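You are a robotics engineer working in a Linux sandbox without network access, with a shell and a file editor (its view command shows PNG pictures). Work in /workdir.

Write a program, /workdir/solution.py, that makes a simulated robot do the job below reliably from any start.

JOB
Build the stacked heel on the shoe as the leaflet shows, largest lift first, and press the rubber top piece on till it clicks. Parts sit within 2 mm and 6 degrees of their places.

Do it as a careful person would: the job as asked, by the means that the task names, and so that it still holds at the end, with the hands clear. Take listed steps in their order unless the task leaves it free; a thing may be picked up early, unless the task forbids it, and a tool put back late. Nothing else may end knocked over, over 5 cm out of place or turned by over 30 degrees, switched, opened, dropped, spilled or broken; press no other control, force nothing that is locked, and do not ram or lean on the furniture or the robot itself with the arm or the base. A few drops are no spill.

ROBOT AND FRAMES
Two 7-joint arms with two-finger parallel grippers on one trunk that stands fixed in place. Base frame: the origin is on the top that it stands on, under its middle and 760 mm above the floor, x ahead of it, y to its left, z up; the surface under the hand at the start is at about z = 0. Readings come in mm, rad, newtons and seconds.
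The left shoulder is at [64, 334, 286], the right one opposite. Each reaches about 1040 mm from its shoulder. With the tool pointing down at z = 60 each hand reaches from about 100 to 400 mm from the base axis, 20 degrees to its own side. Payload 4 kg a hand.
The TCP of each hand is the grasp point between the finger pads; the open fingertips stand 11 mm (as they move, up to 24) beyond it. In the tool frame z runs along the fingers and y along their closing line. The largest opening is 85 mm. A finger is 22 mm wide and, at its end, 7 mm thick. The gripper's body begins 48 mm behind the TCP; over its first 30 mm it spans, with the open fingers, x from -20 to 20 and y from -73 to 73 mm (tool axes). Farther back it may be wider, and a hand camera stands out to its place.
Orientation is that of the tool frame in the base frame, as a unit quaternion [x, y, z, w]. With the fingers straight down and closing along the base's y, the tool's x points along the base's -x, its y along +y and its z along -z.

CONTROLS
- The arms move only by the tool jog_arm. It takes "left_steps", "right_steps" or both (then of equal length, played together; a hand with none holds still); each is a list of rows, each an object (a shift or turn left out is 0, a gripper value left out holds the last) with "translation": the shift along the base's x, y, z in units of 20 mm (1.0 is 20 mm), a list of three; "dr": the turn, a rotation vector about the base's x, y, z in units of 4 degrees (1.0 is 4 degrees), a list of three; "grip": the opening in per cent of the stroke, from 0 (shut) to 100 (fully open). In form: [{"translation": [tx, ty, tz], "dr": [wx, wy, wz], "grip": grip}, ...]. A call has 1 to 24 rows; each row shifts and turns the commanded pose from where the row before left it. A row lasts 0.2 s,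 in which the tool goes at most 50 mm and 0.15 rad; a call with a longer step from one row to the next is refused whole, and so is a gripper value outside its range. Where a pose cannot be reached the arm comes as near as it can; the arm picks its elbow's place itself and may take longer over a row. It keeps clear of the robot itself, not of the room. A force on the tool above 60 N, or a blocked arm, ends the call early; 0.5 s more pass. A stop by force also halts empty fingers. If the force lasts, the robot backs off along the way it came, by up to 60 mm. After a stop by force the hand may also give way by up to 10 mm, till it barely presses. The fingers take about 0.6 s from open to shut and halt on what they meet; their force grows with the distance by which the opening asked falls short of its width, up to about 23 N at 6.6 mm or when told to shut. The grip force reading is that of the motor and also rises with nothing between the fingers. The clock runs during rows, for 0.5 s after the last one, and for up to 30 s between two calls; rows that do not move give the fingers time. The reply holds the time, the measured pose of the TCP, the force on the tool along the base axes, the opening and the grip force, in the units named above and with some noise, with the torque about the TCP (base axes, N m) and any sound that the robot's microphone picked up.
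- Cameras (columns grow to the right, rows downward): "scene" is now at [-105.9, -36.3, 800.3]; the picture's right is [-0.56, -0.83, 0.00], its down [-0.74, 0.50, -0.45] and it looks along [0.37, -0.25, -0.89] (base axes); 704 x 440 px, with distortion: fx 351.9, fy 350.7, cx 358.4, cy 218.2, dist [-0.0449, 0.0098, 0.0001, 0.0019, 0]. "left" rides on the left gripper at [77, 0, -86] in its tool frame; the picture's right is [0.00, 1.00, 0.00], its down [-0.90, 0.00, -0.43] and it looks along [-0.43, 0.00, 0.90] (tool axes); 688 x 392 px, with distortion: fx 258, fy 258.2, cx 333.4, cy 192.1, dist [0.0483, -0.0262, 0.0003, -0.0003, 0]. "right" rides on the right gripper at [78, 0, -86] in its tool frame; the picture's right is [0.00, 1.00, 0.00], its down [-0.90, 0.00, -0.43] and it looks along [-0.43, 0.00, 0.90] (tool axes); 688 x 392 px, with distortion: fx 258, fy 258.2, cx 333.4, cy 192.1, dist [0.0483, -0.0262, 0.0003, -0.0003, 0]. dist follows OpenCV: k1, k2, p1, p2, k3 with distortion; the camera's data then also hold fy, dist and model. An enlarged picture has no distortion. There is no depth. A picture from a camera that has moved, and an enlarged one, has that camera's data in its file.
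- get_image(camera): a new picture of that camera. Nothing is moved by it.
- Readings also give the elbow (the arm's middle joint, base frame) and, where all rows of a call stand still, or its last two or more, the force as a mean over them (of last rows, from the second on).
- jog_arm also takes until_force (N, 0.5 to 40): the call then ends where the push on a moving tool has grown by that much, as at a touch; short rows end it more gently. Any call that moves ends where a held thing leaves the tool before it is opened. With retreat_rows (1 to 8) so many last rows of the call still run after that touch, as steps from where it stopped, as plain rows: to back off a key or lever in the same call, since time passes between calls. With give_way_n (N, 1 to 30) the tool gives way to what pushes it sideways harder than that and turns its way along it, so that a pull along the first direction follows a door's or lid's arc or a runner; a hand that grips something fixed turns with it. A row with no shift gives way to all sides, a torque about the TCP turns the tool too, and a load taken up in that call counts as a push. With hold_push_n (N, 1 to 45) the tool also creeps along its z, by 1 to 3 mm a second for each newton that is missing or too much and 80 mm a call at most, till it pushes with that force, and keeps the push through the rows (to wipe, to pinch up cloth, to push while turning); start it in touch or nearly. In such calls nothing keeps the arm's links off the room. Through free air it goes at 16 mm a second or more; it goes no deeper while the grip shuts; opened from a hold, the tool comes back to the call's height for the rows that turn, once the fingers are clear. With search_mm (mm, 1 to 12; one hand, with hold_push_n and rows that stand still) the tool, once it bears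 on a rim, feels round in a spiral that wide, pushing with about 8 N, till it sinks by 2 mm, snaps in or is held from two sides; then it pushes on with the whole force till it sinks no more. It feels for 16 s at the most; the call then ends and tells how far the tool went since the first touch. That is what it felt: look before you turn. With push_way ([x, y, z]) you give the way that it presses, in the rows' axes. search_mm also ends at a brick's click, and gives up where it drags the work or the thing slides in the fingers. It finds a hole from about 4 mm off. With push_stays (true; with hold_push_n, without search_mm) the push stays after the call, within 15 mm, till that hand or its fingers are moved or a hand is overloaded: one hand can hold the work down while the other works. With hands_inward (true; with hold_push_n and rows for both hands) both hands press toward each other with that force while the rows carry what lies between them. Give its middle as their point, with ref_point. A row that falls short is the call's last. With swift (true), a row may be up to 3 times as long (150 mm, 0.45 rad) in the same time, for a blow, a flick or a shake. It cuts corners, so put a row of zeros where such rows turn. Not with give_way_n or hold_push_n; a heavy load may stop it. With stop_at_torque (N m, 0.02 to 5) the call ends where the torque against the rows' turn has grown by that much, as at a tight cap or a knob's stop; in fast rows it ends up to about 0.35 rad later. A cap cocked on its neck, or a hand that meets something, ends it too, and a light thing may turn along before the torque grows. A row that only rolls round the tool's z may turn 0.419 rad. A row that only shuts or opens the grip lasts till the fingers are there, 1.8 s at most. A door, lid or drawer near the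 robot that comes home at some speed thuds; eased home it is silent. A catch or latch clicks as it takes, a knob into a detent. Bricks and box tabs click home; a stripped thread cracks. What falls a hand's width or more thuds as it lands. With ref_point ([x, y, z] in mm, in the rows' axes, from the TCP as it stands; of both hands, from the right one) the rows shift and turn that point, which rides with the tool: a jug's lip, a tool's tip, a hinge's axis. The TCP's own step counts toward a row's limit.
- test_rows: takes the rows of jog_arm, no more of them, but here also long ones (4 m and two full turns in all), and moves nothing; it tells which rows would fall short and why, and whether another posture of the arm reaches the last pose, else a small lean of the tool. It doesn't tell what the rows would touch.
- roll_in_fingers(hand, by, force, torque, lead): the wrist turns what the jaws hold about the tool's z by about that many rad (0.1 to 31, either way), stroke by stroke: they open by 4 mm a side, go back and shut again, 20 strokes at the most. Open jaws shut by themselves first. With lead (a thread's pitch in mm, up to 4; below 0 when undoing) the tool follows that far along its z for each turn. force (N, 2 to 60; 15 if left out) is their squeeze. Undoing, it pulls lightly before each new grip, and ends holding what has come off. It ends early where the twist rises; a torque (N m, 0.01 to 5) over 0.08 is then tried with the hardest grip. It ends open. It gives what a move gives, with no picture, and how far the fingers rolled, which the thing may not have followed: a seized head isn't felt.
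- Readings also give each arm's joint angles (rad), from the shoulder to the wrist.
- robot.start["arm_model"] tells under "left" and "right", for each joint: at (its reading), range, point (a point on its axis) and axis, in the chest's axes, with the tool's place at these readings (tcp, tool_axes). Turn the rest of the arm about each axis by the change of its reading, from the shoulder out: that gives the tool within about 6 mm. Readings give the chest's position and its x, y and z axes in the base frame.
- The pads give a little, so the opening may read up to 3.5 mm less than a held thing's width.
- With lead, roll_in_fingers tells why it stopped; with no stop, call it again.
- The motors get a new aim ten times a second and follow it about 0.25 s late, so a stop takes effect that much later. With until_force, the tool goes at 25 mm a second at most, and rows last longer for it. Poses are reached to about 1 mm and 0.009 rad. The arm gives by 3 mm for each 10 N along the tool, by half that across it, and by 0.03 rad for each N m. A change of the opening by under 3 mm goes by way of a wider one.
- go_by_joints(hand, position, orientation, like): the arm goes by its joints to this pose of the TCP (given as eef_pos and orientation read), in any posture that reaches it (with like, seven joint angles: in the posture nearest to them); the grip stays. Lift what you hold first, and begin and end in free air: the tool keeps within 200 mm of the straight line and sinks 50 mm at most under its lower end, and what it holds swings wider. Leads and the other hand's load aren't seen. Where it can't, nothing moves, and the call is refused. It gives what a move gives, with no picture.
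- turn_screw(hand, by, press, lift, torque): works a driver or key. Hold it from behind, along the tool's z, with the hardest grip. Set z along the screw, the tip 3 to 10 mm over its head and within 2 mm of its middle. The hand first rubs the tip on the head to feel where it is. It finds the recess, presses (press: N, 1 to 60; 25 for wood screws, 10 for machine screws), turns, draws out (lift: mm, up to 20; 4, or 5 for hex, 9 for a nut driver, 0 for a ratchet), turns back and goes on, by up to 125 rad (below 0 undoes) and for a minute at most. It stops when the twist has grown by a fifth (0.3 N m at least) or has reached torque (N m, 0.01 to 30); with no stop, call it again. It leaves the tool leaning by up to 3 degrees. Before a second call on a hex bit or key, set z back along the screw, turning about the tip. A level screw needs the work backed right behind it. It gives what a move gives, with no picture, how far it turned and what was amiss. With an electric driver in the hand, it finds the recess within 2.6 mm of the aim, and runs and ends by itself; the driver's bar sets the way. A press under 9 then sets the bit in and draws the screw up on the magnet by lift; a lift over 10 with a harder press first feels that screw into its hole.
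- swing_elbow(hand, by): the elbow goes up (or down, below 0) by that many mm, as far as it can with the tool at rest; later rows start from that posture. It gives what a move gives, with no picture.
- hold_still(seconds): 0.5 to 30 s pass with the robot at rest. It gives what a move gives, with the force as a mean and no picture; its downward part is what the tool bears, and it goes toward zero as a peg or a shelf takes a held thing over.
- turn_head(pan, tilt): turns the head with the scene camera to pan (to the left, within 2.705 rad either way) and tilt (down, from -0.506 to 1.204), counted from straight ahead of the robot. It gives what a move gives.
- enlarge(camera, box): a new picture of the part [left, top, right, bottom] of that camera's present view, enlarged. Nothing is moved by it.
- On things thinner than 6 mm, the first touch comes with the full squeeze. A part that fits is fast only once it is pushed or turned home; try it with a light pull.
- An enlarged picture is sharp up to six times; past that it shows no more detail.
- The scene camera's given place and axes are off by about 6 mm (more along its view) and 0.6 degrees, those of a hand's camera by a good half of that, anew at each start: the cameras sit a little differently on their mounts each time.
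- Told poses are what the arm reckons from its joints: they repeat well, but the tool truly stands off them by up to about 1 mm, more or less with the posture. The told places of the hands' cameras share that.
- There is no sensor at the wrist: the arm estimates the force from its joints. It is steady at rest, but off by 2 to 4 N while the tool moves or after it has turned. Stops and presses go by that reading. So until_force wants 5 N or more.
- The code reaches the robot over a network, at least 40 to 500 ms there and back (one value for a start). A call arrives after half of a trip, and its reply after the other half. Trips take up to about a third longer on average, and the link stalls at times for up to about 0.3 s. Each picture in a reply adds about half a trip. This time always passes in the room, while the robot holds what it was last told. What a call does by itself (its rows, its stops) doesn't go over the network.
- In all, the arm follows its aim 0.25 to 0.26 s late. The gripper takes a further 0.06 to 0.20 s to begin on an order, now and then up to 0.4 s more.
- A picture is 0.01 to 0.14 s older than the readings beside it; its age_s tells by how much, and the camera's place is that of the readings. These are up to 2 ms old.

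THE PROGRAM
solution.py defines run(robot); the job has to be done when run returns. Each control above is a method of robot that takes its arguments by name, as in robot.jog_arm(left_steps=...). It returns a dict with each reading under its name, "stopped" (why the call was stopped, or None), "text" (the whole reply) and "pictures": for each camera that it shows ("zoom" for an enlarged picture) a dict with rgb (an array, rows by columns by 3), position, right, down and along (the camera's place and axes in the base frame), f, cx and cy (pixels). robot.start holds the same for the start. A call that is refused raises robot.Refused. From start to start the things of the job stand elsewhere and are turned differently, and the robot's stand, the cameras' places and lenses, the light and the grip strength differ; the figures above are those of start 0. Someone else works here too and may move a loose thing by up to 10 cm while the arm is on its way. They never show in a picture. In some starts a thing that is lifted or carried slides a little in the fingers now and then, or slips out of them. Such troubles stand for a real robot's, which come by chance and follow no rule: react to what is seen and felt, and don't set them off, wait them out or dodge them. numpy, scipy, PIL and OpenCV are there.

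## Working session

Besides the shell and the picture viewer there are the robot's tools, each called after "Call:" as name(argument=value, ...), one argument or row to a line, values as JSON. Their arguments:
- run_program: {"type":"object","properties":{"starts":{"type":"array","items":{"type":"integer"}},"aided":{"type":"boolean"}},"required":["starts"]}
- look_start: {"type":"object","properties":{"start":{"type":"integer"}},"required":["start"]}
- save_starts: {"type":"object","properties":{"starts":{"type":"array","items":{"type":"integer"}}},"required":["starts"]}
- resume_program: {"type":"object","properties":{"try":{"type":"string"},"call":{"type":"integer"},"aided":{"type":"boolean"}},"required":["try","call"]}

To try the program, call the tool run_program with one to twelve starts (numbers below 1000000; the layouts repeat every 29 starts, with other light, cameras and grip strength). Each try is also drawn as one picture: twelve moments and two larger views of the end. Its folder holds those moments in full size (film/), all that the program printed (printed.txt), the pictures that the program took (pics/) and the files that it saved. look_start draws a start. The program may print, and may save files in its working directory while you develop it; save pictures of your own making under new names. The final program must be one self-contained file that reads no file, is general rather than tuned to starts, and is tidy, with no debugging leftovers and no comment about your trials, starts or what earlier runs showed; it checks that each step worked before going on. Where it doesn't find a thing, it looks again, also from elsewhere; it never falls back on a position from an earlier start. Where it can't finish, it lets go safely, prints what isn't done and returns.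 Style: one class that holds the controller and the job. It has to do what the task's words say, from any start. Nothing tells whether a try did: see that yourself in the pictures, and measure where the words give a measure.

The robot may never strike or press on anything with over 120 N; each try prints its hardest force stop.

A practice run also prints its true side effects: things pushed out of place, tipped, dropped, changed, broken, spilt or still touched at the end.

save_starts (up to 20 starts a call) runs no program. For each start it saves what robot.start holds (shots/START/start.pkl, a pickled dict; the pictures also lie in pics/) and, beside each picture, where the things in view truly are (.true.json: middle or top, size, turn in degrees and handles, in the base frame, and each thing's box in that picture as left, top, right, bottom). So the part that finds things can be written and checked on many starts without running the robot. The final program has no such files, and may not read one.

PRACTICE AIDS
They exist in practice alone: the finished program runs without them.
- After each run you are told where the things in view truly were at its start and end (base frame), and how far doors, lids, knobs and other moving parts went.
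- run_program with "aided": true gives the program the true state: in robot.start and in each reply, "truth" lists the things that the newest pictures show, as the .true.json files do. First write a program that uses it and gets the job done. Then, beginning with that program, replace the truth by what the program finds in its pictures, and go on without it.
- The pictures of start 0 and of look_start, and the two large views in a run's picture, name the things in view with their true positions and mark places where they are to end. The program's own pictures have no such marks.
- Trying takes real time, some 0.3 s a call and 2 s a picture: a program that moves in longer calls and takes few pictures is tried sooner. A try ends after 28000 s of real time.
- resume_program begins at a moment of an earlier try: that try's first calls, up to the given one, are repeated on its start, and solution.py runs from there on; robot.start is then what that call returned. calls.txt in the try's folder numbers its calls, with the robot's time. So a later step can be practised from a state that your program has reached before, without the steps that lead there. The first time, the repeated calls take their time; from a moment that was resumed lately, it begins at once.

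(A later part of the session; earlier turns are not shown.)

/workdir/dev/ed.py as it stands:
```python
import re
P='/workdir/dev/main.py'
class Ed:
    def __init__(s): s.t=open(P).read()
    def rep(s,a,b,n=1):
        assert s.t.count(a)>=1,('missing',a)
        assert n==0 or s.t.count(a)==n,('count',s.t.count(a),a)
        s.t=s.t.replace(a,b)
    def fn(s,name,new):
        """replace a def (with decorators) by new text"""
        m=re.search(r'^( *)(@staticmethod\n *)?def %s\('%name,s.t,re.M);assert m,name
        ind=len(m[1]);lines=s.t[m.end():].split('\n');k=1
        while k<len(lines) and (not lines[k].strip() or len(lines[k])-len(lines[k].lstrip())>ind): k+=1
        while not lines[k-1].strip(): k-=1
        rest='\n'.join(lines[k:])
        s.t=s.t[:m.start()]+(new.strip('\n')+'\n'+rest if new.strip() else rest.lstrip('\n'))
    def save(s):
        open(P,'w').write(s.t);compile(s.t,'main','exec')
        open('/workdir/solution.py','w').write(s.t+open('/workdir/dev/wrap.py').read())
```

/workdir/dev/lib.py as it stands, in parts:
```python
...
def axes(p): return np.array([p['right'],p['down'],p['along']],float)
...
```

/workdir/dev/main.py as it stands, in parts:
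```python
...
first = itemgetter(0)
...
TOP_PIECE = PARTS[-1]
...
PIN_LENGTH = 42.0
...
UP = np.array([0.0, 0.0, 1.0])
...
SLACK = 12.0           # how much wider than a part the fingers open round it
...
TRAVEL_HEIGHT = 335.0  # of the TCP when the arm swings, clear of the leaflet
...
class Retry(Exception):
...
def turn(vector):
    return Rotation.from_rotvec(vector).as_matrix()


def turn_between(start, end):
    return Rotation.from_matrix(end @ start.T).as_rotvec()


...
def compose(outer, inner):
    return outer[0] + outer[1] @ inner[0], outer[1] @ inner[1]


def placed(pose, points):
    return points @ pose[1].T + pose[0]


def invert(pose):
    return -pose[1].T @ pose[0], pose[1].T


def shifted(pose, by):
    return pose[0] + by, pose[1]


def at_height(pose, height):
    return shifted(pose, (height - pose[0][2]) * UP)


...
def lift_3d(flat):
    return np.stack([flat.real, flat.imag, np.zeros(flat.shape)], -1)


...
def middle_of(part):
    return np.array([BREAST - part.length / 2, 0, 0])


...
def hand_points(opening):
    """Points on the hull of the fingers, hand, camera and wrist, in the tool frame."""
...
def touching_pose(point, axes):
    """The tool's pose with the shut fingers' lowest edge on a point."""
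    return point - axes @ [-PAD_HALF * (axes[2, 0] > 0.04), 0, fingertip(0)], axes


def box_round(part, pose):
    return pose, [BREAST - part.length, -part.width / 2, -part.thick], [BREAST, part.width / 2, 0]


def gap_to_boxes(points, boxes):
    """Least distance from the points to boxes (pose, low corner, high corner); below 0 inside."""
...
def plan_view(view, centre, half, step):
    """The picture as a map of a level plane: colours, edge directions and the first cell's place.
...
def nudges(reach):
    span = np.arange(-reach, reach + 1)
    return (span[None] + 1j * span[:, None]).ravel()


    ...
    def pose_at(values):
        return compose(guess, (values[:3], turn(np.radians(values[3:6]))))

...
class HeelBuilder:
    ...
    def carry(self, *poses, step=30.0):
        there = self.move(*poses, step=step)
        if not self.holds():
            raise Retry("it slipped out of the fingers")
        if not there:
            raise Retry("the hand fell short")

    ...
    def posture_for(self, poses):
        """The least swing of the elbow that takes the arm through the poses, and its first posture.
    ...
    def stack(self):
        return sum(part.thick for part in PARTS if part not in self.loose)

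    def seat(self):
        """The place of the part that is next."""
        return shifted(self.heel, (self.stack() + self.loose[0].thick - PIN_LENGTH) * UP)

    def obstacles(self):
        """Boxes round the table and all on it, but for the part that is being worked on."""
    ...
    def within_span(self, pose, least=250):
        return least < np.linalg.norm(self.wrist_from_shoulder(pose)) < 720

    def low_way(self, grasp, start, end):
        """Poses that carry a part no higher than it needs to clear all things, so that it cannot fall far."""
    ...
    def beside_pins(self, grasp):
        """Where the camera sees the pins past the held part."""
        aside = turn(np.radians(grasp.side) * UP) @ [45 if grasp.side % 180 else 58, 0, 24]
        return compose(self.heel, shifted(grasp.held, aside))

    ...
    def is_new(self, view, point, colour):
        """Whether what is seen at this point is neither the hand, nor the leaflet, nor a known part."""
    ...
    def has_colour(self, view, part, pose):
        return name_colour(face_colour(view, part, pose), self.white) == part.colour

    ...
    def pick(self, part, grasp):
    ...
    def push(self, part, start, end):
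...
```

```bash
cd /workdir/dev; cp main.py main_v2.py; cat > edit4.py <<'EOF'
from ed import Ed
e=Ed()
e.rep('''    """The best score of match_part at any height on the line of sight, and its pose; level ones count more."""''',
'''    """The best score of match_part at any of the heights, and its pose; level poses count more."""''')
e.rep('''            best = score[i, j]
            heel = corner + lift_3d(origins[i, j, 0] * 1.5) + PIN_LENGTH * UP, turn(np.angle(spins[j, 0]) * UP)
''','''            best, seat = score[i, j], corner + lift_3d(origins[i, j, 0] * 1.5)
            heel = seat + PIN_LENGTH * UP, turn(np.angle(spins[j, 0]) * UP)
''')
e.rep('''        pose = pose_at(values)
        return placed(pose, points + values[6] * normals), normals @ pose[1].T, np.cross(UP, normals) @ pose[1].T
''','''        place, axes = pose_at(values)
        edge = place + (points + values[6] * normals) @ axes.T
        return edge, normals @ axes.T, np.cross(UP, normals) @ axes.T
''')
e.rep('''        there = not self.state["stopped"] and off < 4 + 0.4 * np.linalg.norm(self.state["right_contact_force"])
''','''        give = 0.4 * np.linalg.norm(self.state["right_contact_force"])
        there = not self.state["stopped"] and off < 4 + give
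''')
e.rep('''        hull = np.vstack([hand_points(grasp.width), placed(invert(grasp.held), np.vstack([rim, rim * [0.5, 0.5, 1]]))])
''','''        underside = np.vstack([rim, rim * [0.5, 0.5, 1]])
        hull = np.vstack([hand_points(grasp.width), placed(invert(grasp.held), underside)])
''')
e.fn('plans','''
    def free_posts(self, part):
        """Poses in which a part may be laid on a free post, those turned most like the heel first."""
        others = [pose[0] for other, pose in self.places.items() if other != part]
        posts = [placed(post, middle_of(owner)) + (part.thick - owner.thick) * UP
                 for owner, post in self.posts.items()
                 if all(np.linalg.norm(post[0] - other) > 75 for other in others)]
        posts.sort(key=lambda post: np.linalg.norm(post - self.places[part][0]))
        headings = [self.heel[1] @ turn(np.radians(angle) * UP) for angle in (0, 30, -30, 60, -60, 90, -90)]
        return [(post - axes @ middle_of(part), axes) for axes in headings for post in posts[:3]]

    def plans(self, part):
        """Ways to take a part to the heel, best first; then ways to lay it on a free post, better turned.

        Each is the grasp, the goal if that is a post, the poses passed and the posture to begin in.
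        """
        pose, boxes = self.places[part], self.obstacles()
        grasps = self.grasps(part, pose)
        for goal in [None] + self.free_posts(part):
            options = []
            for cost, grasp in grasps:
                take, put = compose(pose, grasp.held), compose(goal or self.seat(), grasp.held)
                hull = hand_points(grasp.width + SLACK)
                body = placed(shifted(put, 3 * UP), hull[hand_points(0)[:, 2] < -15])
                if self.within_span(put) and gap_to_boxes(body, boxes) > 0:
                    cramped = not (self.within_span(take, 262) and self.within_span(put, 262))
                    options.append((cost + 0.6 * cramped, grasp, take, put))
            found = []
            for cost, grasp, take, put in sorted(options, key=first)[:12]:
                if len(found) >= 3 and cost > min(plan[0] for plan in found):
                    break
                way = self.low_way(grasp, take, shifted(put, 20 * UP) if goal else self.beside_pins(grasp))
                poses = [at_height(take, TRAVEL_HEIGHT), take, *way[2::len(way) // 5 + 1], put]
                if part == TOP_PIECE and not goal:
                    poses.append(touching_pose(self.seat()[0], put[1]))
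                swing, joints = self.posture_for(poses)
                if swing < 1.5:
                    found.append((cost + swing, grasp, goal, poses, joints))
            yield from (plan[1:] for plan in sorted(found, key=first))
''')
e.rep('''                poses = [at_height(start, TRAVEL_HEIGHT)] + [shifted(start, by * way) for by in (0, 25, reach + 8)]
                gap = min(gap_to_boxes(placed(pose, hand_points(0)), boxes) for pose in poses)
                gap = min(gap, gap_to_boxes(placed(start, hand_points(0)), [box_round(part, self.places[part])]) + 9)
''','''                poses = [at_height(start, TRAVEL_HEIGHT)]
                poses += [shifted(start, by * way) for by in (0, 25, reach + 8)]
                gap = min(gap_to_boxes(placed(pose, hull), boxes) for pose in poses)
                gap = min(gap, gap_to_boxes(placed(start, hull), [box_round(part, self.places[part])]) + 9)
''')
e.rep('''        boxes = self.obstacles()[1:]
''','''        boxes, hull = self.obstacles()[1:], hand_points(0)
''')
e.rep('''                if share > 0.6 and self.has_colour(view, part, pose) and self.is_new(view, point, part.colour):
''','''                if (share > 0.6 and self.has_colour(view, part, pose)
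                        and self.is_new(view, point, part.colour)):
''')
e.rep('''        return np.linalg.norm(place[:2]) < 2.5 and -3 < place[2] < 4.5 and np.linalg.norm(turn_between(np.eye(3), axes)) < 0.1
''','''        twist = np.linalg.norm(turn_between(np.eye(3), axes))
        return np.linalg.norm(place[:2]) < 2.5 and -3 < place[2] < 4.5 and twist < 0.1
''')
e.rep('''    def pick(self, part, grasp):
''','''    def pick(self, part, grasp):
        """Looks at a part twice on the way down to it, and shuts the fingers on it."""
''')
e.rep('''    def push(self, part, start, end):
''','''    def push(self, part, start, end):
        """Gently shoves a part along with the shut fingers; it has to be looked for afterward."""
''')
e.rep('''    def carry(self, *poses, step=30.0):
''','''    def carry(self, *poses, step=30.0):
        """Moves with a part in the fingers and checks that it is still there."""
''')
e.rep('''    def stack(self):
''','''    def stack(self):
        """The height of what is already on the pins."""
''')
e.rep('''    def within_span(self, pose, least=250):
''','''    def within_span(self, pose, least=250):
        """Whether the arm can fold or stretch far enough for a pose."""
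''')
e.rep('''def lift_3d(flat):
''','''def lift_3d(flat):
    """Places given as x + 1j * y, as points at the height 0."""
''')
e.rep('''def nudges(reach):
''','''def nudges(reach):
    """All whole steps up to that far each way, as complex numbers."""
''')
e.save()
EOF
python edit4.py; awk 'length>110 {print FILENAME": "FNR": "length}' main.py
python - <<'EOF'
import ast,re,collections
t=open('/workdir/dev/main.py').read()
tree=ast.parse(t)
names=collections.Counter(re.findall(r'[A-Za-z_][A-Za-z_0-9]*',t))
for n in ast.walk(tree):
    if isinstance(n,(ast.FunctionDef,ast.ClassDef)) and names[n.name]<2: print('unused def',n.name)
    if isinstance(n,ast.FunctionDef):
        st={x.id for x in ast.walk(n) if isinstance(x,ast.Name) and isinstance(x.ctx,ast.Store)}|{a.arg for a in n.args.args}
        ld={x.id for x in ast.walk(n) if isinstance(x,ast.Name) and isinstance(x.ctx,ast.Load)}
        u=[x for x in st-ld if not x.startswith('_')]
        if u: print(n.name,u)
for n in tree.body:
    if isinstance(n,ast.Assign):
        for x in n.targets:
            if names[x.id]<2: print('unused',x.id)
    if isinstance(n,(ast.Import,ast.ImportFrom)):
        for a in n.names:
            if names[a.asname or a.name]<2: print('unused import',a.name)
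for a in set(re.findall(r'self\.(\w+)',t)):
    if len(re.findall(r'self\.%s\b'%a,t))<2 and 'def '+a not in t: print('attr',a)
EOF
cp main.py ../solution.py
```

```text
main.py: 1158: 112
find_pins ['image']
unused def __init__
```

```bash
cd /workdir/dev; cat > edit5.py <<'EOF'
from ed import Ed
e=Ed()
e.rep('''        image, edges, corner = plan_view(view, guess, [reach + 3] * 2, step)
''','''        _, edges, corner = plan_view(view, guess, [reach + 3] * 2, step)
''')
e.rep('''            self.carry((pivot + self.heel[1] @ miss + spin @ (self.aim[0] - pivot), spin @ self.aim[1]), step=6)
''','''            correction = pivot + self.heel[1] @ miss - spin @ pivot, spin
            self.carry(compose(correction, self.aim), step=6)
''')
e.save()
EOF
python edit5.py; awk 'length>110 {print FILENAME": "FNR": "length}' main.py; cp main.py ../solution.py; python -c "import sys; sys.path.insert(0,'/workdir'); import solution"; rm -rf /workdir/__pycache__
```

```text
(no output)
```

Call:
run_program(
  starts=[100,101,102,103,104,105,106,107,108,109],
)

```text
start 100: the program ran to its end; ended at 364 s after 202 calls; force stops 0; side effects: none; picture: runs/017_start100/film.png
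truly, at the start (base frame, mm): large brown heel lift middle [180.0, -84.0, 23.0], turned -109.0 degrees; large beige heel lift middle [187.0, -625.0, 23.0], turned -94.0 degrees; large red heel lift middle [211.0, 1.0, 23.0], turned -109.0 degrees; small brown heel lift middle [201.0, -445.0, 23.0], turned -94.0 degrees; small beige heel lift middle [154.0, -170.0, 23.0], turned -109.0 degrees; small red heel lift middle [196.0, -535.0, 23.0], turned -94.0 degrees; rubber top piece middle [345.0, -547.0, 24.0], turned -75.0 degrees; leaflet middle [519.0, -165.0, 133.0], turned -89.0 degrees; lift board middle [182.0, -85.0, 10.0], turned -109.0 degrees; lift board middle [194.0, -535.0, 10.0], turned -94.0 degrees
truly, at the end (base frame, mm): large brown heel lift middle [170.0, -330.0, 81.0], turned -90.0 degrees; large beige heel lift middle [171.0, -330.0, 87.0], turned -90.0 degrees; large red heel lift middle [172.0, -330.0, 93.0], turned -91.0 degrees; small brown heel lift middle [173.0, -330.0, 99.0], turned -91.0 degrees; small beige heel lift middle [174.0, -330.0, 105.0], turned -88.0 degrees; small red heel lift middle [175.0, -330.0, 111.0], turned -89.0 degrees; rubber top piece middle [176.0, -330.0, 118.0], turned -90.0 degrees; lift board middle [194.0, -535.0, 10.0], turned -94.0 degrees; lift board middle [182.0, -85.0, 10.0], turned -109.0 degrees; top piece block middle [344.0, -548.0, 10.0], turned -75.0 degrees; leaflet middle [519.0, -165.0, 133.0], turned -89.0 degrees; felt pad middle [265.0, 385.0, 24.0], turned -90.0 degrees; thumb nut middle [230.0, 300.0, 8.0], turned -90.0 degrees
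The heel is built.

start 101: the program ran to its end; ended at 303 s after 204 calls; force stops 0; side effects: none; picture: runs/017_start101/film.png
truly, at the start (base frame, mm): large brown heel lift middle [229.0, -242.0, 23.0], turned -70.0 degrees; large beige heel lift middle [152.0, -741.0, 23.0], turned -63.0 degrees; large red heel lift middle [200.0, -157.0, 23.0], turned -70.0 degrees; small brown heel lift middle [71.0, -580.0, 23.0], turned -63.0 degrees; small beige heel lift middle [264.0, -325.0, 23.0], turned -70.0 degrees; small red heel lift middle [114.0, -659.0, 23.0], turned -63.0 degrees; rubber top piece middle [322.0, -662.0, 24.0], turned -108.0 degrees; lift board middle [112.0, -660.0, 10.0], turned -63.0 degrees; leaflet middle [495.0, -210.0, 133.0], turned -99.0 degrees; top piece block middle [321.0, -662.0, 10.0], turned -108.0 degrees
truly, at the end (base frame, mm): large brown heel lift middle [170.0, -480.0, 81.0], turned -90.0 degrees; large beige heel lift middle [171.0, -480.0, 87.0], turned -90.0 degrees; large red heel lift middle [172.0, -480.0, 93.0], turned -90.0 degrees; small brown heel lift middle [173.0, -480.0, 99.0], turned -90.0 degrees; small beige heel lift middle [174.0, -480.0, 105.0], turned -90.0 degrees; small red heel lift middle [175.0, -480.0, 111.0], turned -90.0 degrees; rubber top piece middle [176.0, -480.0, 118.0], turned -90.0 degrees; leaflet middle [469.0, 480.0, 133.0], turned -90.0 degrees; lift board middle [112.0, -660.0, 10.0], turned -63.0 degrees; top piece block middle [321.0, -660.0, 10.0], turned -108.0 degrees; tension disc middle [265.0, 305.0, 24.0], turned -90.0 degrees; felt pad middle [265.0, 235.0, 24.0], turned -90.0 degrees; lift board middle [232.0, -241.0, 10.0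], turned -70.0 degrees; tension spring middle [195.0, 235.0, 33.0], turned -90.0 degrees; peg board middle [230.0, 270.0, 14.0], turned -90.0 degrees; tension disc middle [195.0, 305.0, 24.0], turned -90.0 degrees
The heel is built.

start 102: the program ran to its end; ended at 335 s after 206 calls; force stops 0; side effects: none; picture: runs/017_start102/film.png
truly, at the start (base frame, mm): large brown heel lift middle [257.0, -12.0, 23.0], turned -94.0 degrees; large beige heel lift middle [203.0, -590.0, 23.0], turned -89.0 degrees; large red heel lift middle [265.0, 78.0, 23.0], turned -94.0 degrees; small brown heel lift middle [200.0, -410.0, 23.0], turned -89.0 degrees; small beige heel lift middle [254.0, -102.0, 23.0], turned -94.0 degrees; small red heel lift middle [204.0, -500.0, 23.0], turned -89.0 degrees; rubber top piece middle [400.0, -399.0, 24.0], turned -95.0 degrees; leaflet middle [440.0, 27.0, 133.0], turned -89.0 degrees; top piece block middle [399.0, -399.0, 10.0], turned -95.0 degrees; lift board middle [260.0, -12.0, 10.0], turned -94.0 degrees; lift board middle [202.0, -500.0, 10.0], turned -89.0 degrees
truly, at the end (base frame, mm): large brown heel lift middle [170.0, -280.0, 81.0], turned -90.0 degrees; large beige heel lift middle [171.0, -280.0, 87.0], turned -90.0 degrees; large red heel lift middle [172.0, -280.0, 93.0], turned -90.0 degrees; small brown heel lift middle [173.0, -280.0, 99.0], turned -90.0 degrees; small beige heel lift middle [174.0, -280.0, 105.0], turned -89.0 degrees; small red heel lift middle [175.0, -280.0, 111.0], turned -89.0 degrees; rubber top piece middle [176.0, -280.0, 118.0], turned -90.0 degrees; lift board middle [202.0, -500.0, 10.0], turned -89.0 degrees; leaflet middle [440.0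, 27.0, 133.0], turned -89.0 degrees; top piece block middle [399.0, -400.0, 10.0], turned -95.0 degrees; lift board middle [260.0, -12.0, 10.0], turned -94.0 degrees; felt pad middle [265.0, 435.0, 24.0], turned -90.0 degrees; thumb nut middle [230.0, 350.0, 8.0], turned -90.0 degrees
The heel is built.

start 103: the program ran to its end; ended at 331 s after 197 calls; force stops 0; side effects: none; picture: runs/017_start103/film.png
truly, at the start (base frame, mm): large brown heel lift middle [247.0, -90.0, 23.0], turned -92.0 degrees; large beige heel lift middle [113.0, -603.0, 23.0], turned -95.0 degrees; large red heel lift middle [252.0, 0.0, 23.0], turned -92.0 degrees; small brown heel lift middle [131.0, -424.0, 23.0], turned -95.0 degrees; small beige heel lift middle [247.0, -180.0, 23.0], turned -92.0 degrees; small red heel lift middle [125.0, -514.0, 23.0], turned -95.0 degrees; rubber top piece middle [386.0, -508.0, 24.0], turned -91.0 degrees; leaflet middle [527.0, -82.0, 133.0], turned -102.0 degrees; lift board middle [122.0, -514.0, 10.0], turned -95.0 degrees; lift board middle [249.0, -90.0, 10.0], turned -92.0 degrees
truly, at the end (base frame, mm): large brown heel lift middle [220.0, -330.0, 81.0], turned -90.0 degrees; large beige heel lift middle [221.0, -330.0, 87.0], turned -90.0 degrees; large red heel lift middle [222.0, -330.0, 93.0], turned -91.0 degrees; small brown heel lift middle [223.0, -330.0, 99.0], turned -90.0 degrees; small beige heel lift middle [224.0, -330.0, 105.0], turned -90.0 degrees; small red heel lift middle [225.0, -330.0, 111.0], turned -91.0 degrees; rubber top piece middle [226.0, -330.0, 118.0], turned -90.0 degrees; lift board middle [122.0, -514.0, 10.0], turned -95.0 degrees; felt pad middle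 [315.0, 385.0, 24.0], turned -90.0 degrees; top piece block middle [385.0, -508.0, 10.0], turned -91.0 degrees; lift board middle [249.0, -90.0, 10.0], turned -92.0 degrees; thumb nut middle [280.0, 300.0, 8.0], turned -90.0 degrees; tension spring middle [245.0, 385.0, 33.0], turned -90.0 degrees; tension disc middle [315.0, 455.0, 24.0], turned -90.0 degrees; peg board middle [280.0, 420.0, 14.0], turned -90.0 degrees
The heel is built.

start 104: the program ran to its end; ended at 385 s after 194 calls; force stops 0; side effects: none; picture: runs/017_start104/film.png
truly, at the start (base frame, mm): large brown heel lift middle [146.0, -136.0, 23.0], turned -106.0 degrees; large beige heel lift middle [139.0, -619.0, 23.0], turned -105.0 degrees; large red heel lift middle [173.0, -50.0, 23.0], turned -106.0 degrees; small brown heel lift middle [187.0, -446.0, 23.0], turned -105.0 degrees; small beige heel lift middle [124.0, -223.0, 23.0], turned -106.0 degrees; small red heel lift middle [166.0, -533.0, 23.0], turned -105.0 degrees; rubber top piece middle [432.0, -526.0, 24.0], turned -119.0 degrees; leaflet middle [451.0, 3.0, 133.0], turned -105.0 degrees; lift board middle [164.0, -533.0, 10.0], turned -105.0 degrees
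truly, at the end (base frame, mm): large brown heel lift middle [220.0, -330.0, 81.0], turned -90.0 degrees; large beige heel lift middle [221.0, -330.0, 87.0], turned -91.0 degrees; large red heel lift middle [222.0, -330.0, 93.0], turned -91.0 degrees; small brown heel lift middle [223.0, -330.0, 99.0], turned -91.0 degrees; small beige heel lift middle [224.0, -330.0, 105.0], turned -90.0 degrees; small red heel lift middle [225.0, -330.0, 111.0], turned -90.0 degrees; rubber top piece middle [226.0, -330.0, 118.0], turned -90.0 degrees; lift board middle [148.0, -137.0, 10.0], turned -106.0 degrees; lift board middle [164.0, -533.0, 10.0], turned -105.0 degrees; thumb nut middle [280.0, 300.0, 8.0], turned -90.0 degrees; leaflet middle [451.0, 3.0, 133.0], turned -105.0 degrees; top piece block middle [430.0, -527.0, 10.0], turned -119.0 degrees; peg board middle [280.0, 420.0, 14.0], turned -90.0 degrees
The heel is built.

start 105: the program ran to its end; ended at 348 s after 205 calls; force stops 0; side effects: none; picture: runs/017_start105/film.png
truly, at the start (base frame, mm): large brown heel lift middle [197.0, -106.0, 23.0], turned -108.0 degrees; large beige heel lift middle [95.0, -631.0, 23.0], turned -93.0 degrees; large red heel lift middle [226.0, -21.0, 23.0], turned -108.0 degrees; small brown heel lift middle [105.0, -451.0, 23.0], turned -93.0 degrees; small beige heel lift middle [173.0, -193.0, 23.0], turned -108.0 degrees; small red heel lift middle [103.0, -541.0, 23.0], turned -93.0 degrees; rubber top piece middle [361.0, -550.0, 24.0], turned -85.0 degrees; leaflet middle [479.0, -136.0, 133.0], turned -89.0 degrees; lift board middle [101.0, -541.0, 10.0], turned -93.0 degrees
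truly, at the end (base frame, mm): large brown heel lift middle [170.0, -330.0, 81.0], turned -91.0 degrees; large beige heel lift middle [172.0, -330.0, 87.0], turned -90.0 degrees; large red heel lift middle [172.0, -330.0, 93.0], turned -90.0 degrees; small brown heel lift middle [173.0, -330.0, 99.0], turned -90.0 degrees; small beige heel lift middle [174.0, -330.0, 105.0], turned -90.0 degrees; small red heel lift middle [175.0, -330.0, 111.0], turned -89.0 degrees; rubber top piece middle [176.0, -330.0, 118.0], turned -90.0 degrees; lift board middle [101.0, -541.0, 10.0], turned -93.0 degrees; lift board middle [200.0, -107.0, 10.0], turned -108.0 degrees; top piece block middle [360.0, -551.0, 10.0], turned -85.0 degrees; leaflet middle [479.0, -136.0, 133.0], turned -89.0 degrees; felt pad middle [265.0, 385.0, 24.0], turned -90.0 degrees; thumb nut middle [230.0, 300.0, 8.0], turned -90.0 degrees; tension disc middle [265.0, 455.0, 24.0], turned -90.0 degrees; tension spring middle [195.0, 385.0, 33.0], turned -90.0 degrees
The heel is built.

start 106: the program ran to its end; ended at 587 s after 413 calls; force stops 0; side effects: none; picture: runs/017_start106/film.png
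truly, at the start (base frame, mm): large brown heel lift middle [202.0, -176.0, 23.0], turned -108.0 degrees; large beige heel lift middle [134.0, -616.0, 23.0], turned -71.0 degrees; large red heel lift middle [231.0, -91.0, 23.0], turned -108.0 degrees; small brown heel lift middle [77.0, -446.0, 23.0], turned -71.0 degrees; small beige heel lift middle [178.0, -263.0, 23.0], turned -108.0 degrees; small red heel lift middle [108.0, -530.0, 23.0], turned -71.0 degrees; rubber top piece middle [332.0, -612.0, 24.0], turned -127.0 degrees; leaflet middle [504.0, -210.0, 133.0], turned -95.0 degrees; lift board middle [106.0, -531.0, 10.0], turned -71.0 degrees; top piece block middle [331.0, -611.0, 10.0], turned -127.0 degrees
truly, at the end (base frame, mm): large brown heel lift middle [170.0, -380.0, 81.0], turned -90.0 degrees; large beige heel lift middle [171.0, -380.0, 87.0], turned -90.0 degrees; large red heel lift middle [172.0, -380.0, 93.0], turned -90.0 degrees; small brown heel lift middle [173.0, -380.0, 99.0], turned -89.0 degrees; small beige heel lift middle [174.0, -380.0, 105.0], turned -89.0 degrees; small red heel lift middle [175.0, -380.0, 111.0], turned -89.0 degrees; felt pad middle [265.0, 335.0, 24.0], turned -90.0 degrees; tension disc middle [265.0, 405.0, 24.0], turned -90.0 degrees; tension spring middle [195.0, 335.0, 33.0], turned -90.0 degrees; thumb nut middle [230.0, 250.0, 8.0], turned -90.0 degrees; leaflet middle [469.0, 580.0, 133.0], turned -90.0 degrees; peg board middle [230.0, 370.0, 14.0], turned -90.0 degrees; lift board middle [204.0, -177.0, 10.0], turned -108.0 degrees
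Not done: rubber top piece (no grasp reaches the rubber top piece).

start 107: the program ran to its end; ended at 359 s after 210 calls; force stops 0; side effects: none; picture: runs/017_start107/film.png
truly, at the start (base frame, mm): large brown heel lift middle [199.0, -88.0, 23.0], turned -75.0 degrees; large beige heel lift middle [225.0, -619.0, 23.0], turned -89.0 degrees; large red heel lift middle [177.0, -1.0, 23.0], turned -75.0 degrees; small brown heel lift middle [224.0, -439.0, 23.0], turned -89.0 degrees; small beige heel lift middle [226.0, -174.0, 23.0], turned -75.0 degrees; small red heel lift middle [227.0, -529.0, 23.0], turned -89.0 degrees; rubber top piece middle [446.0, -514.0, 24.0], turned -95.0 degrees; leaflet middle [449.0, 12.0, 133.0], turned -93.0 degrees; top piece block middle [445.0, -513.0, 10.0], turned -95.0 degrees; lift board middle [225.0, -529.0, 10.0], turned -89.0 degrees
truly, at the end (base frame, mm): large brown heel lift middle [220.0, -330.0, 81.0], turned -90.0 degrees; large beige heel lift middle [221.0, -330.0, 87.0], turned -90.0 degrees; large red heel lift middle [222.0, -330.0, 93.0], turned -90.0 degrees; small brown heel lift middle [223.0, -330.0, 99.0], turned -90.0 degrees; small beige heel lift middle [224.0, -330.0, 105.0], turned -90.0 degrees; small red heel lift middle [225.0, -330.0, 111.0], turned -90.0 degrees; rubber top piece middle [226.0, -330.0, 118.0], turned -90.0 degrees; lift board middle [225.0, -529.0, 10.0], turned -89.0 degrees; felt pad middle [315.0, 385.0, 24.0], turned -90.0 degrees; lift board middle [201.0, -88.0, 10.0], turned -75.0 degrees; leaflet middle [449.0, 12.0, 133.0], turned -93.0 degrees; thumb nut middle [280.0, 300.0, 8.0], turned -90.0 degrees; tension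 spring middle [245.0, 385.0, 33.0], turned -90.0 degrees; tension disc middle [315.0, 455.0, 24.0], turned -90.0 degrees; top piece block middle [445.0, -515.0, 10.0], turned -95.0 degrees; peg board middle [280.0, 420.0, 14.0], turned -90.0 degrees
The heel is built.

start 108: the program ran to its end; ended at 333 s after 211 calls; force stops 0; side effects: none; picture: runs/017_start108/film.png
truly, at the start (base frame, mm): large brown heel lift middle [278.0, -166.0, 23.0], turned -63.0 degrees; large beige heel lift middle [123.0, -718.0, 23.0], turned -89.0 degrees; large red heel lift middle [239.0, -84.0, 23.0], turned -63.0 degrees; small brown heel lift middle [123.0, -538.0, 23.0], turned -89.0 degrees; small beige heel lift middle [322.0, -244.0, 23.0], turned -63.0 degrees; small red heel lift middle [126.0, -628.0, 23.0], turned -89.0 degrees; rubber top piece middle [280.0, -590.0, 24.0], turned -94.0 degrees; lift board middle [124.0, -628.0, 10.0], turned -89.0 degrees; leaflet middle [552.0, -224.0, 133.0], turned -88.0 degrees; top piece block middle [279.0, -590.0, 10.0], turned -94.0 degrees; lift board middle [281.0, -164.0, 10.0], turned -63.0 degrees
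truly, at the end (base frame, mm): large brown heel lift middle [220.0, -430.0, 81.0], turned -89.0 degrees; large beige heel lift middle [221.0, -430.0, 87.0], turned -89.0 degrees; large red heel lift middle [222.0, -430.0, 93.0], turned -89.0 degrees; small brown heel lift middle [223.0, -430.0, 99.0], turned -90.0 degrees; small beige heel lift middle [224.0, -430.0, 105.0], turned -90.0 degrees; small red heel lift middle [225.0, -430.0, 111.0], turned -90.0 degrees; rubber top piece middle [226.0, -430.0, 118.0], turned -90.0 degrees; top piece block middle [279.0, -591.0, 10.0], turned -94.0 degrees; felt pad middle [315.0, 285.0, 24.0], turned -90.0 degrees; tension disc middle [315.0, 355.0, 24.0], turned -90.0 degrees; lift board middle [124.0, -628.0, 10.0], turned -89.0 degrees; tension spring middle [245.0, 285.0, 33.0], turned -90.0 degrees; leaflet middle [519.0, 530.0, 133.0], turned -90.0 degrees; peg board middle [280.0, 320.0, 14.0], turned -90.0 degrees; tension disc middle [245.0, 355.0, 24.0], turned -90.0 degrees; thumb nut middle [280.0, 200.0, 8.0], turned -90.0 degrees
The heel is built.

start 109: the program ran to its end; ended at 400 s after 227 calls; force stops 0; side effects: none; picture: runs/017_start109/film.png
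truly, at the start (base frame, mm): large brown heel lift middle [206.0, -227.0, 23.0], turned -116.0 degrees; large beige heel lift middle [215.0, -730.0, 23.0], turned -71.0 degrees; large red heel lift middle [248.0, -147.0, 23.0], turned -116.0 degrees; small brown heel lift middle [158.0, -559.0, 23.0], turned -71.0 degrees; small beige heel lift middle [170.0, -310.0, 23.0], turned -116.0 degrees; small red heel lift middle [189.0, -644.0, 23.0], turned -71.0 degrees; rubber top piece middle [414.0, -666.0, 24.0], turned -80.0 degrees; lift board middle [187.0, -644.0, 10.0], turned -71.0 degrees; leaflet middle [553.0, -254.0, 133.0], turned -81.0 degrees
truly, at the end (base frame, mm): large brown heel lift middle [220.0, -430.0, 81.0], turned -90.0 degrees; large beige heel lift middle [221.0, -430.0, 87.0], turned -90.0 degrees; large red heel lift middle [222.0, -430.0, 93.0], turned -91.0 degrees; small brown heel lift middle [223.0, -430.0, 99.0], turned -91.0 degrees; small beige heel lift middle [224.0, -430.0, 105.0], turned -90.0 degrees; small red heel lift middle [225.0, -430.0, 111.0], turned -90.0 degrees; rubber top piece middle [226.0, -430.0, 118.0], turned -90.0 degrees; lift board middle [209.0, -228.0, 10.0], turned -116.0 degrees; felt pad middle [315.0, 285.0, 24.0], turned -90.0 degrees; lift board middle [187.0, -644.0, 10.0], turned -71.0 degrees; tension disc middle [315.0, 355.0, 24.0], turned -90.0 degrees; tension spring middle [245.0, 285.0, 33.0], turned -90.0 degrees; leaflet middle [519.0, 530.0, 133.0], turned -90.0 degrees; peg board middle [280.0, 320.0, 14.0], turned -90.0 degrees; tension disc middle [245.0, 355.0, 24.0], turned -90.0 degrees; thumb nut middle [280.0, 200.0, 8.0], turned -90.0 degrees
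The heel is built.
```

View /workdir/runs/017_start106/film.png

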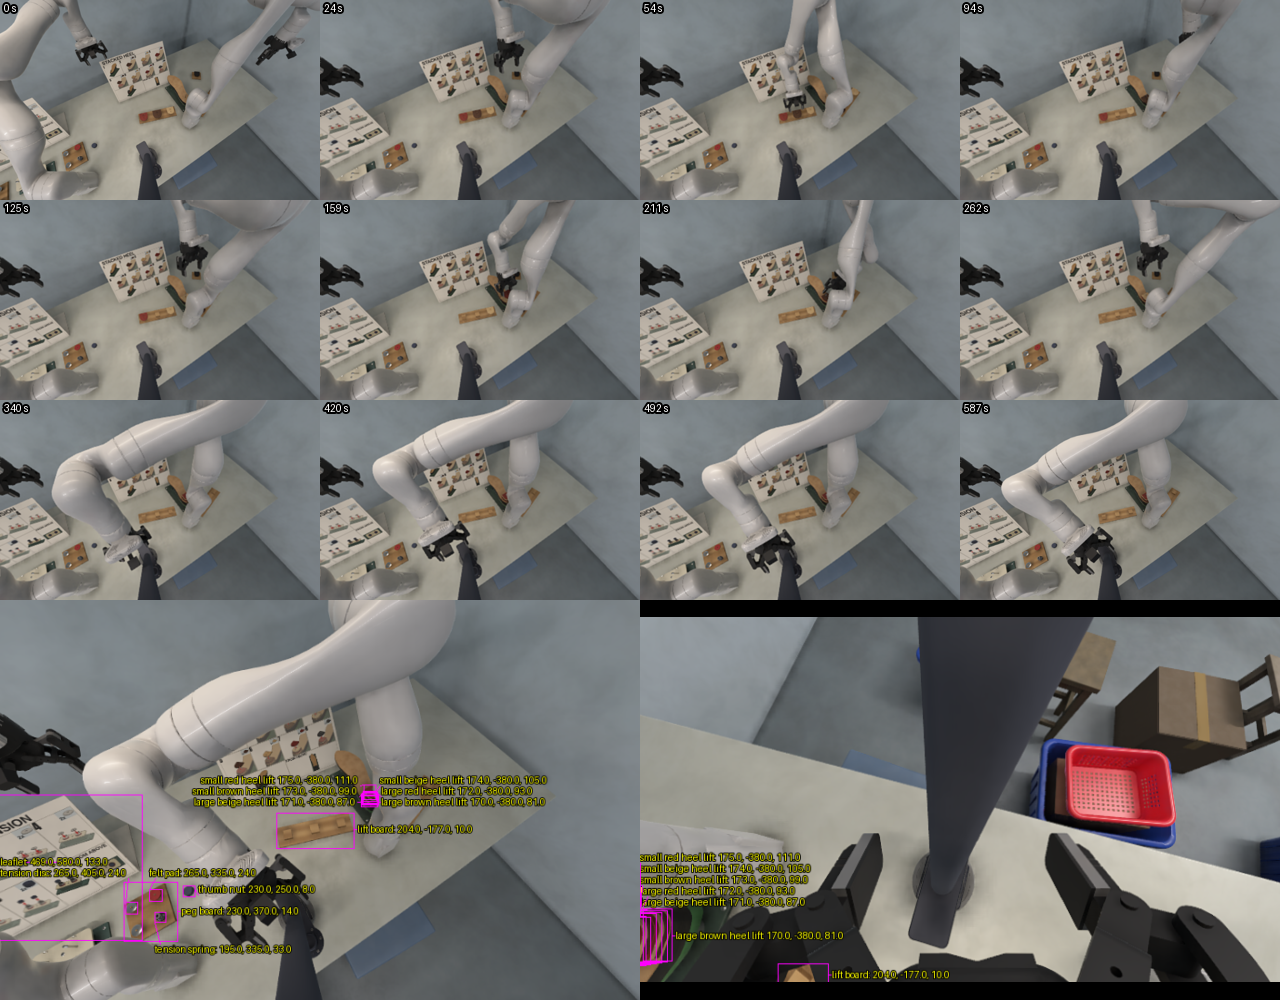

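```bash
cd /workdir/runs/017_start106; ls . pics | head -80; sed -n 165,215p calls.txt | cut -c1-220; tail -12 calls.txt | cut -c1-220
```

```text
.:
calls.txt
film
film.png
pics
printed.txt
solution.py

pics:
000_left.json
000_left.png
000_right.json
000_right.png
000_scene.json
000_scene.png
002_scene.json
002_scene.png
007_zoom.json
007_zoom.png
008_right.json
008_right.png
009_zoom.json
009_zoom.png
011_zoom.json
011_zoom.png
012_zoom.json
012_zoom.png
013_zoom.json
013_zoom.png
014_zoom.json
014_zoom.png
015_zoom.json
015_zoom.png
016_zoom.json
016_zoom.png
017_zoom.json
017_zoom.png
022_zoom.json
022_zoom.png
030_zoom.json
030_zoom.png
034_zoom.json
034_zoom.png
039_zoom.json
039_zoom.png
041_zoom.json
041_zoom.png
043_zoom.json
043_zoom.png
045_zoom.json
045_zoom.png
048_zoom.json
048_zoom.png
054_zoom.json
054_zoom.png
061_zoom.json
061_zoom.png
065_zoom.json
065_zoom.png
070_zoom.json
070_zoom.png
072_zoom.json
072_zoom.png
074_zoom.json
074_zoom.png
076_zoom.json
076_zoom.png
079_zoom.json
079_zoom.png
084_zoom.json
084_zoom.png
092_zoom.json
092_zoom.png
095_zoom.json
095_zoom.png
100_zoom.json
100_zoom.png
103_zoom.json
103_zoom.png
105_zoom.json
165 299.0 s jog_arm
166 299.2 s enlarge
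167 300.9 s jog_arm
168 302.0 s jog_arm
169 303.1 s jog_arm
170 303.3 s enlarge
171 307.1 s jog_arm
172 321.9 s go_by_joints
173 323.1 s hold_still
174 323.3 s test_rows
175 324.5 s go_by_joints
176 325.7 s hold_still
177 325.9 s test_rows
178 327.0 s go_by_joints
179 328.2 s hold_still
180 328.4 s test_rows
181 329.5 s go_by_joints
182 330.7 s hold_still
183 330.9 s test_rows
184 332.8 s go_by_joints
185 334.0 s hold_still
186 334.2 s test_rows
187 336.3 s go_by_joints
188 337.5 s hold_still
189 337.7 s test_rows
190 340.0 s go_by_joints
191 341.2 s hold_still
192 341.4 s test_rows
193 343.0 s go_by_joints
194 344.2 s hold_still
195 344.4 s test_rows
196 345.8 s go_by_joints
197 347.0 s hold_still
198 347.2 s test_rows
199 348.8 s go_by_joints
200 350.0 s hold_still
201 350.2 s test_rows
202 351.3 s go_by_joints
203 352.5 s hold_still
204 352.7 s test_rows
205 354.1 s go_by_joints
206 355.3 s hold_still
207 355.5 s test_rows
208 357.1 s go_by_joints
209 358.3 s hold_still
210 358.5 s test_rows
211 359.7 s go_by_joints
212 360.9 s hold_still
213 361.1 s test_rows
214 362.5 s go_by_joints
215 363.7 s hold_still
356 560.9 s hold_still
357 561.1 s test_rows
358 566.5 s go_by_joints
359 567.8 s hold_still
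360 568.0 s test_rows
361 577.6 s go_by_joints
362 578.8 s hold_still
363 579.0 s test_rows
364 583.5 s go_by_joints
365 584.7 s hold_still
366 584.9 s test_rows
367 586.8 s jog_arm
```

```bash
cd /workdir/runs/017_start106/pics; python - <<'EOF'
from PIL import Image, ImageDraw
import glob
fs=['008_right.png']+[f'{i:03d}_zoom.png' for i in (9,11,12,13,14,15,16,17)]
M=Image.new('RGB',(1400,800))
im=Image.open(fs[0]);M.paste(im,(0,0))
pos=[(700,0),(1050,0),(700,200),(1050,200),(0,400),(350,400),(700,400),(1050,400)]
for f,p in zip(fs[1:],pos):
    im=Image.open(f);im.thumbnail((345,198 if p[1]<400 else 390));ImageDraw.Draw(im).text((2,2),f,fill=(255,255,0));M.paste(im,p)
M.save('/workdir/dev/m1.png')
EOF
cat 008_right.json; echo; cat 017_zoom.json; head -24 ../calls.txt
```

```text
{"position": [275.8, -399.7, 446.0], "right": [0.0011, 1.0, 0.0006], "down": [0.9999, -0.0011, 0.0114], "along": [0.0114, 0.0006, -0.9999], "f": 258.0, "cx": 333.4, "cy": 192.1, "fy": 258.2, "dist": [0.0483, -0.0262, 0.0003, -0.0003, 0], "model": "radial", "age_s": 0.036}
{"position": [275.8, -399.7, 446.0], "right": [0.001, 1.0, 0.0006], "down": [0.9999, -0.001, 0.0114], "along": [0.0114, 0.0006, -0.9999], "f": 1439.0, "cx": -1082.9, "cy": 1071.2, "age_s": 0.031}1 2.6 s jog_arm
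2 2.8 s get_image
3 7.3 s jog_arm
4 12.4 s go_by_joints
5 13.6 s hold_still
6 13.8 s enlarge
7 14.2 s get_image
8 18.2 s enlarge
9 18.6 s enlarge
10 19.0 s enlarge
11 19.5 s enlarge
12 20.0 s enlarge
13 20.4 s enlarge
14 20.8 s enlarge
15 21.1 s enlarge
16 24.1 s go_by_joints
17 25.3 s hold_still
18 27.1 s jog_arm
19 27.3 s enlarge
20 30.7 s jog_arm
21 47.3 s go_by_joints
22 48.5 s hold_still
23 48.7 s test_rows
24 50.2 s jog_arm
```

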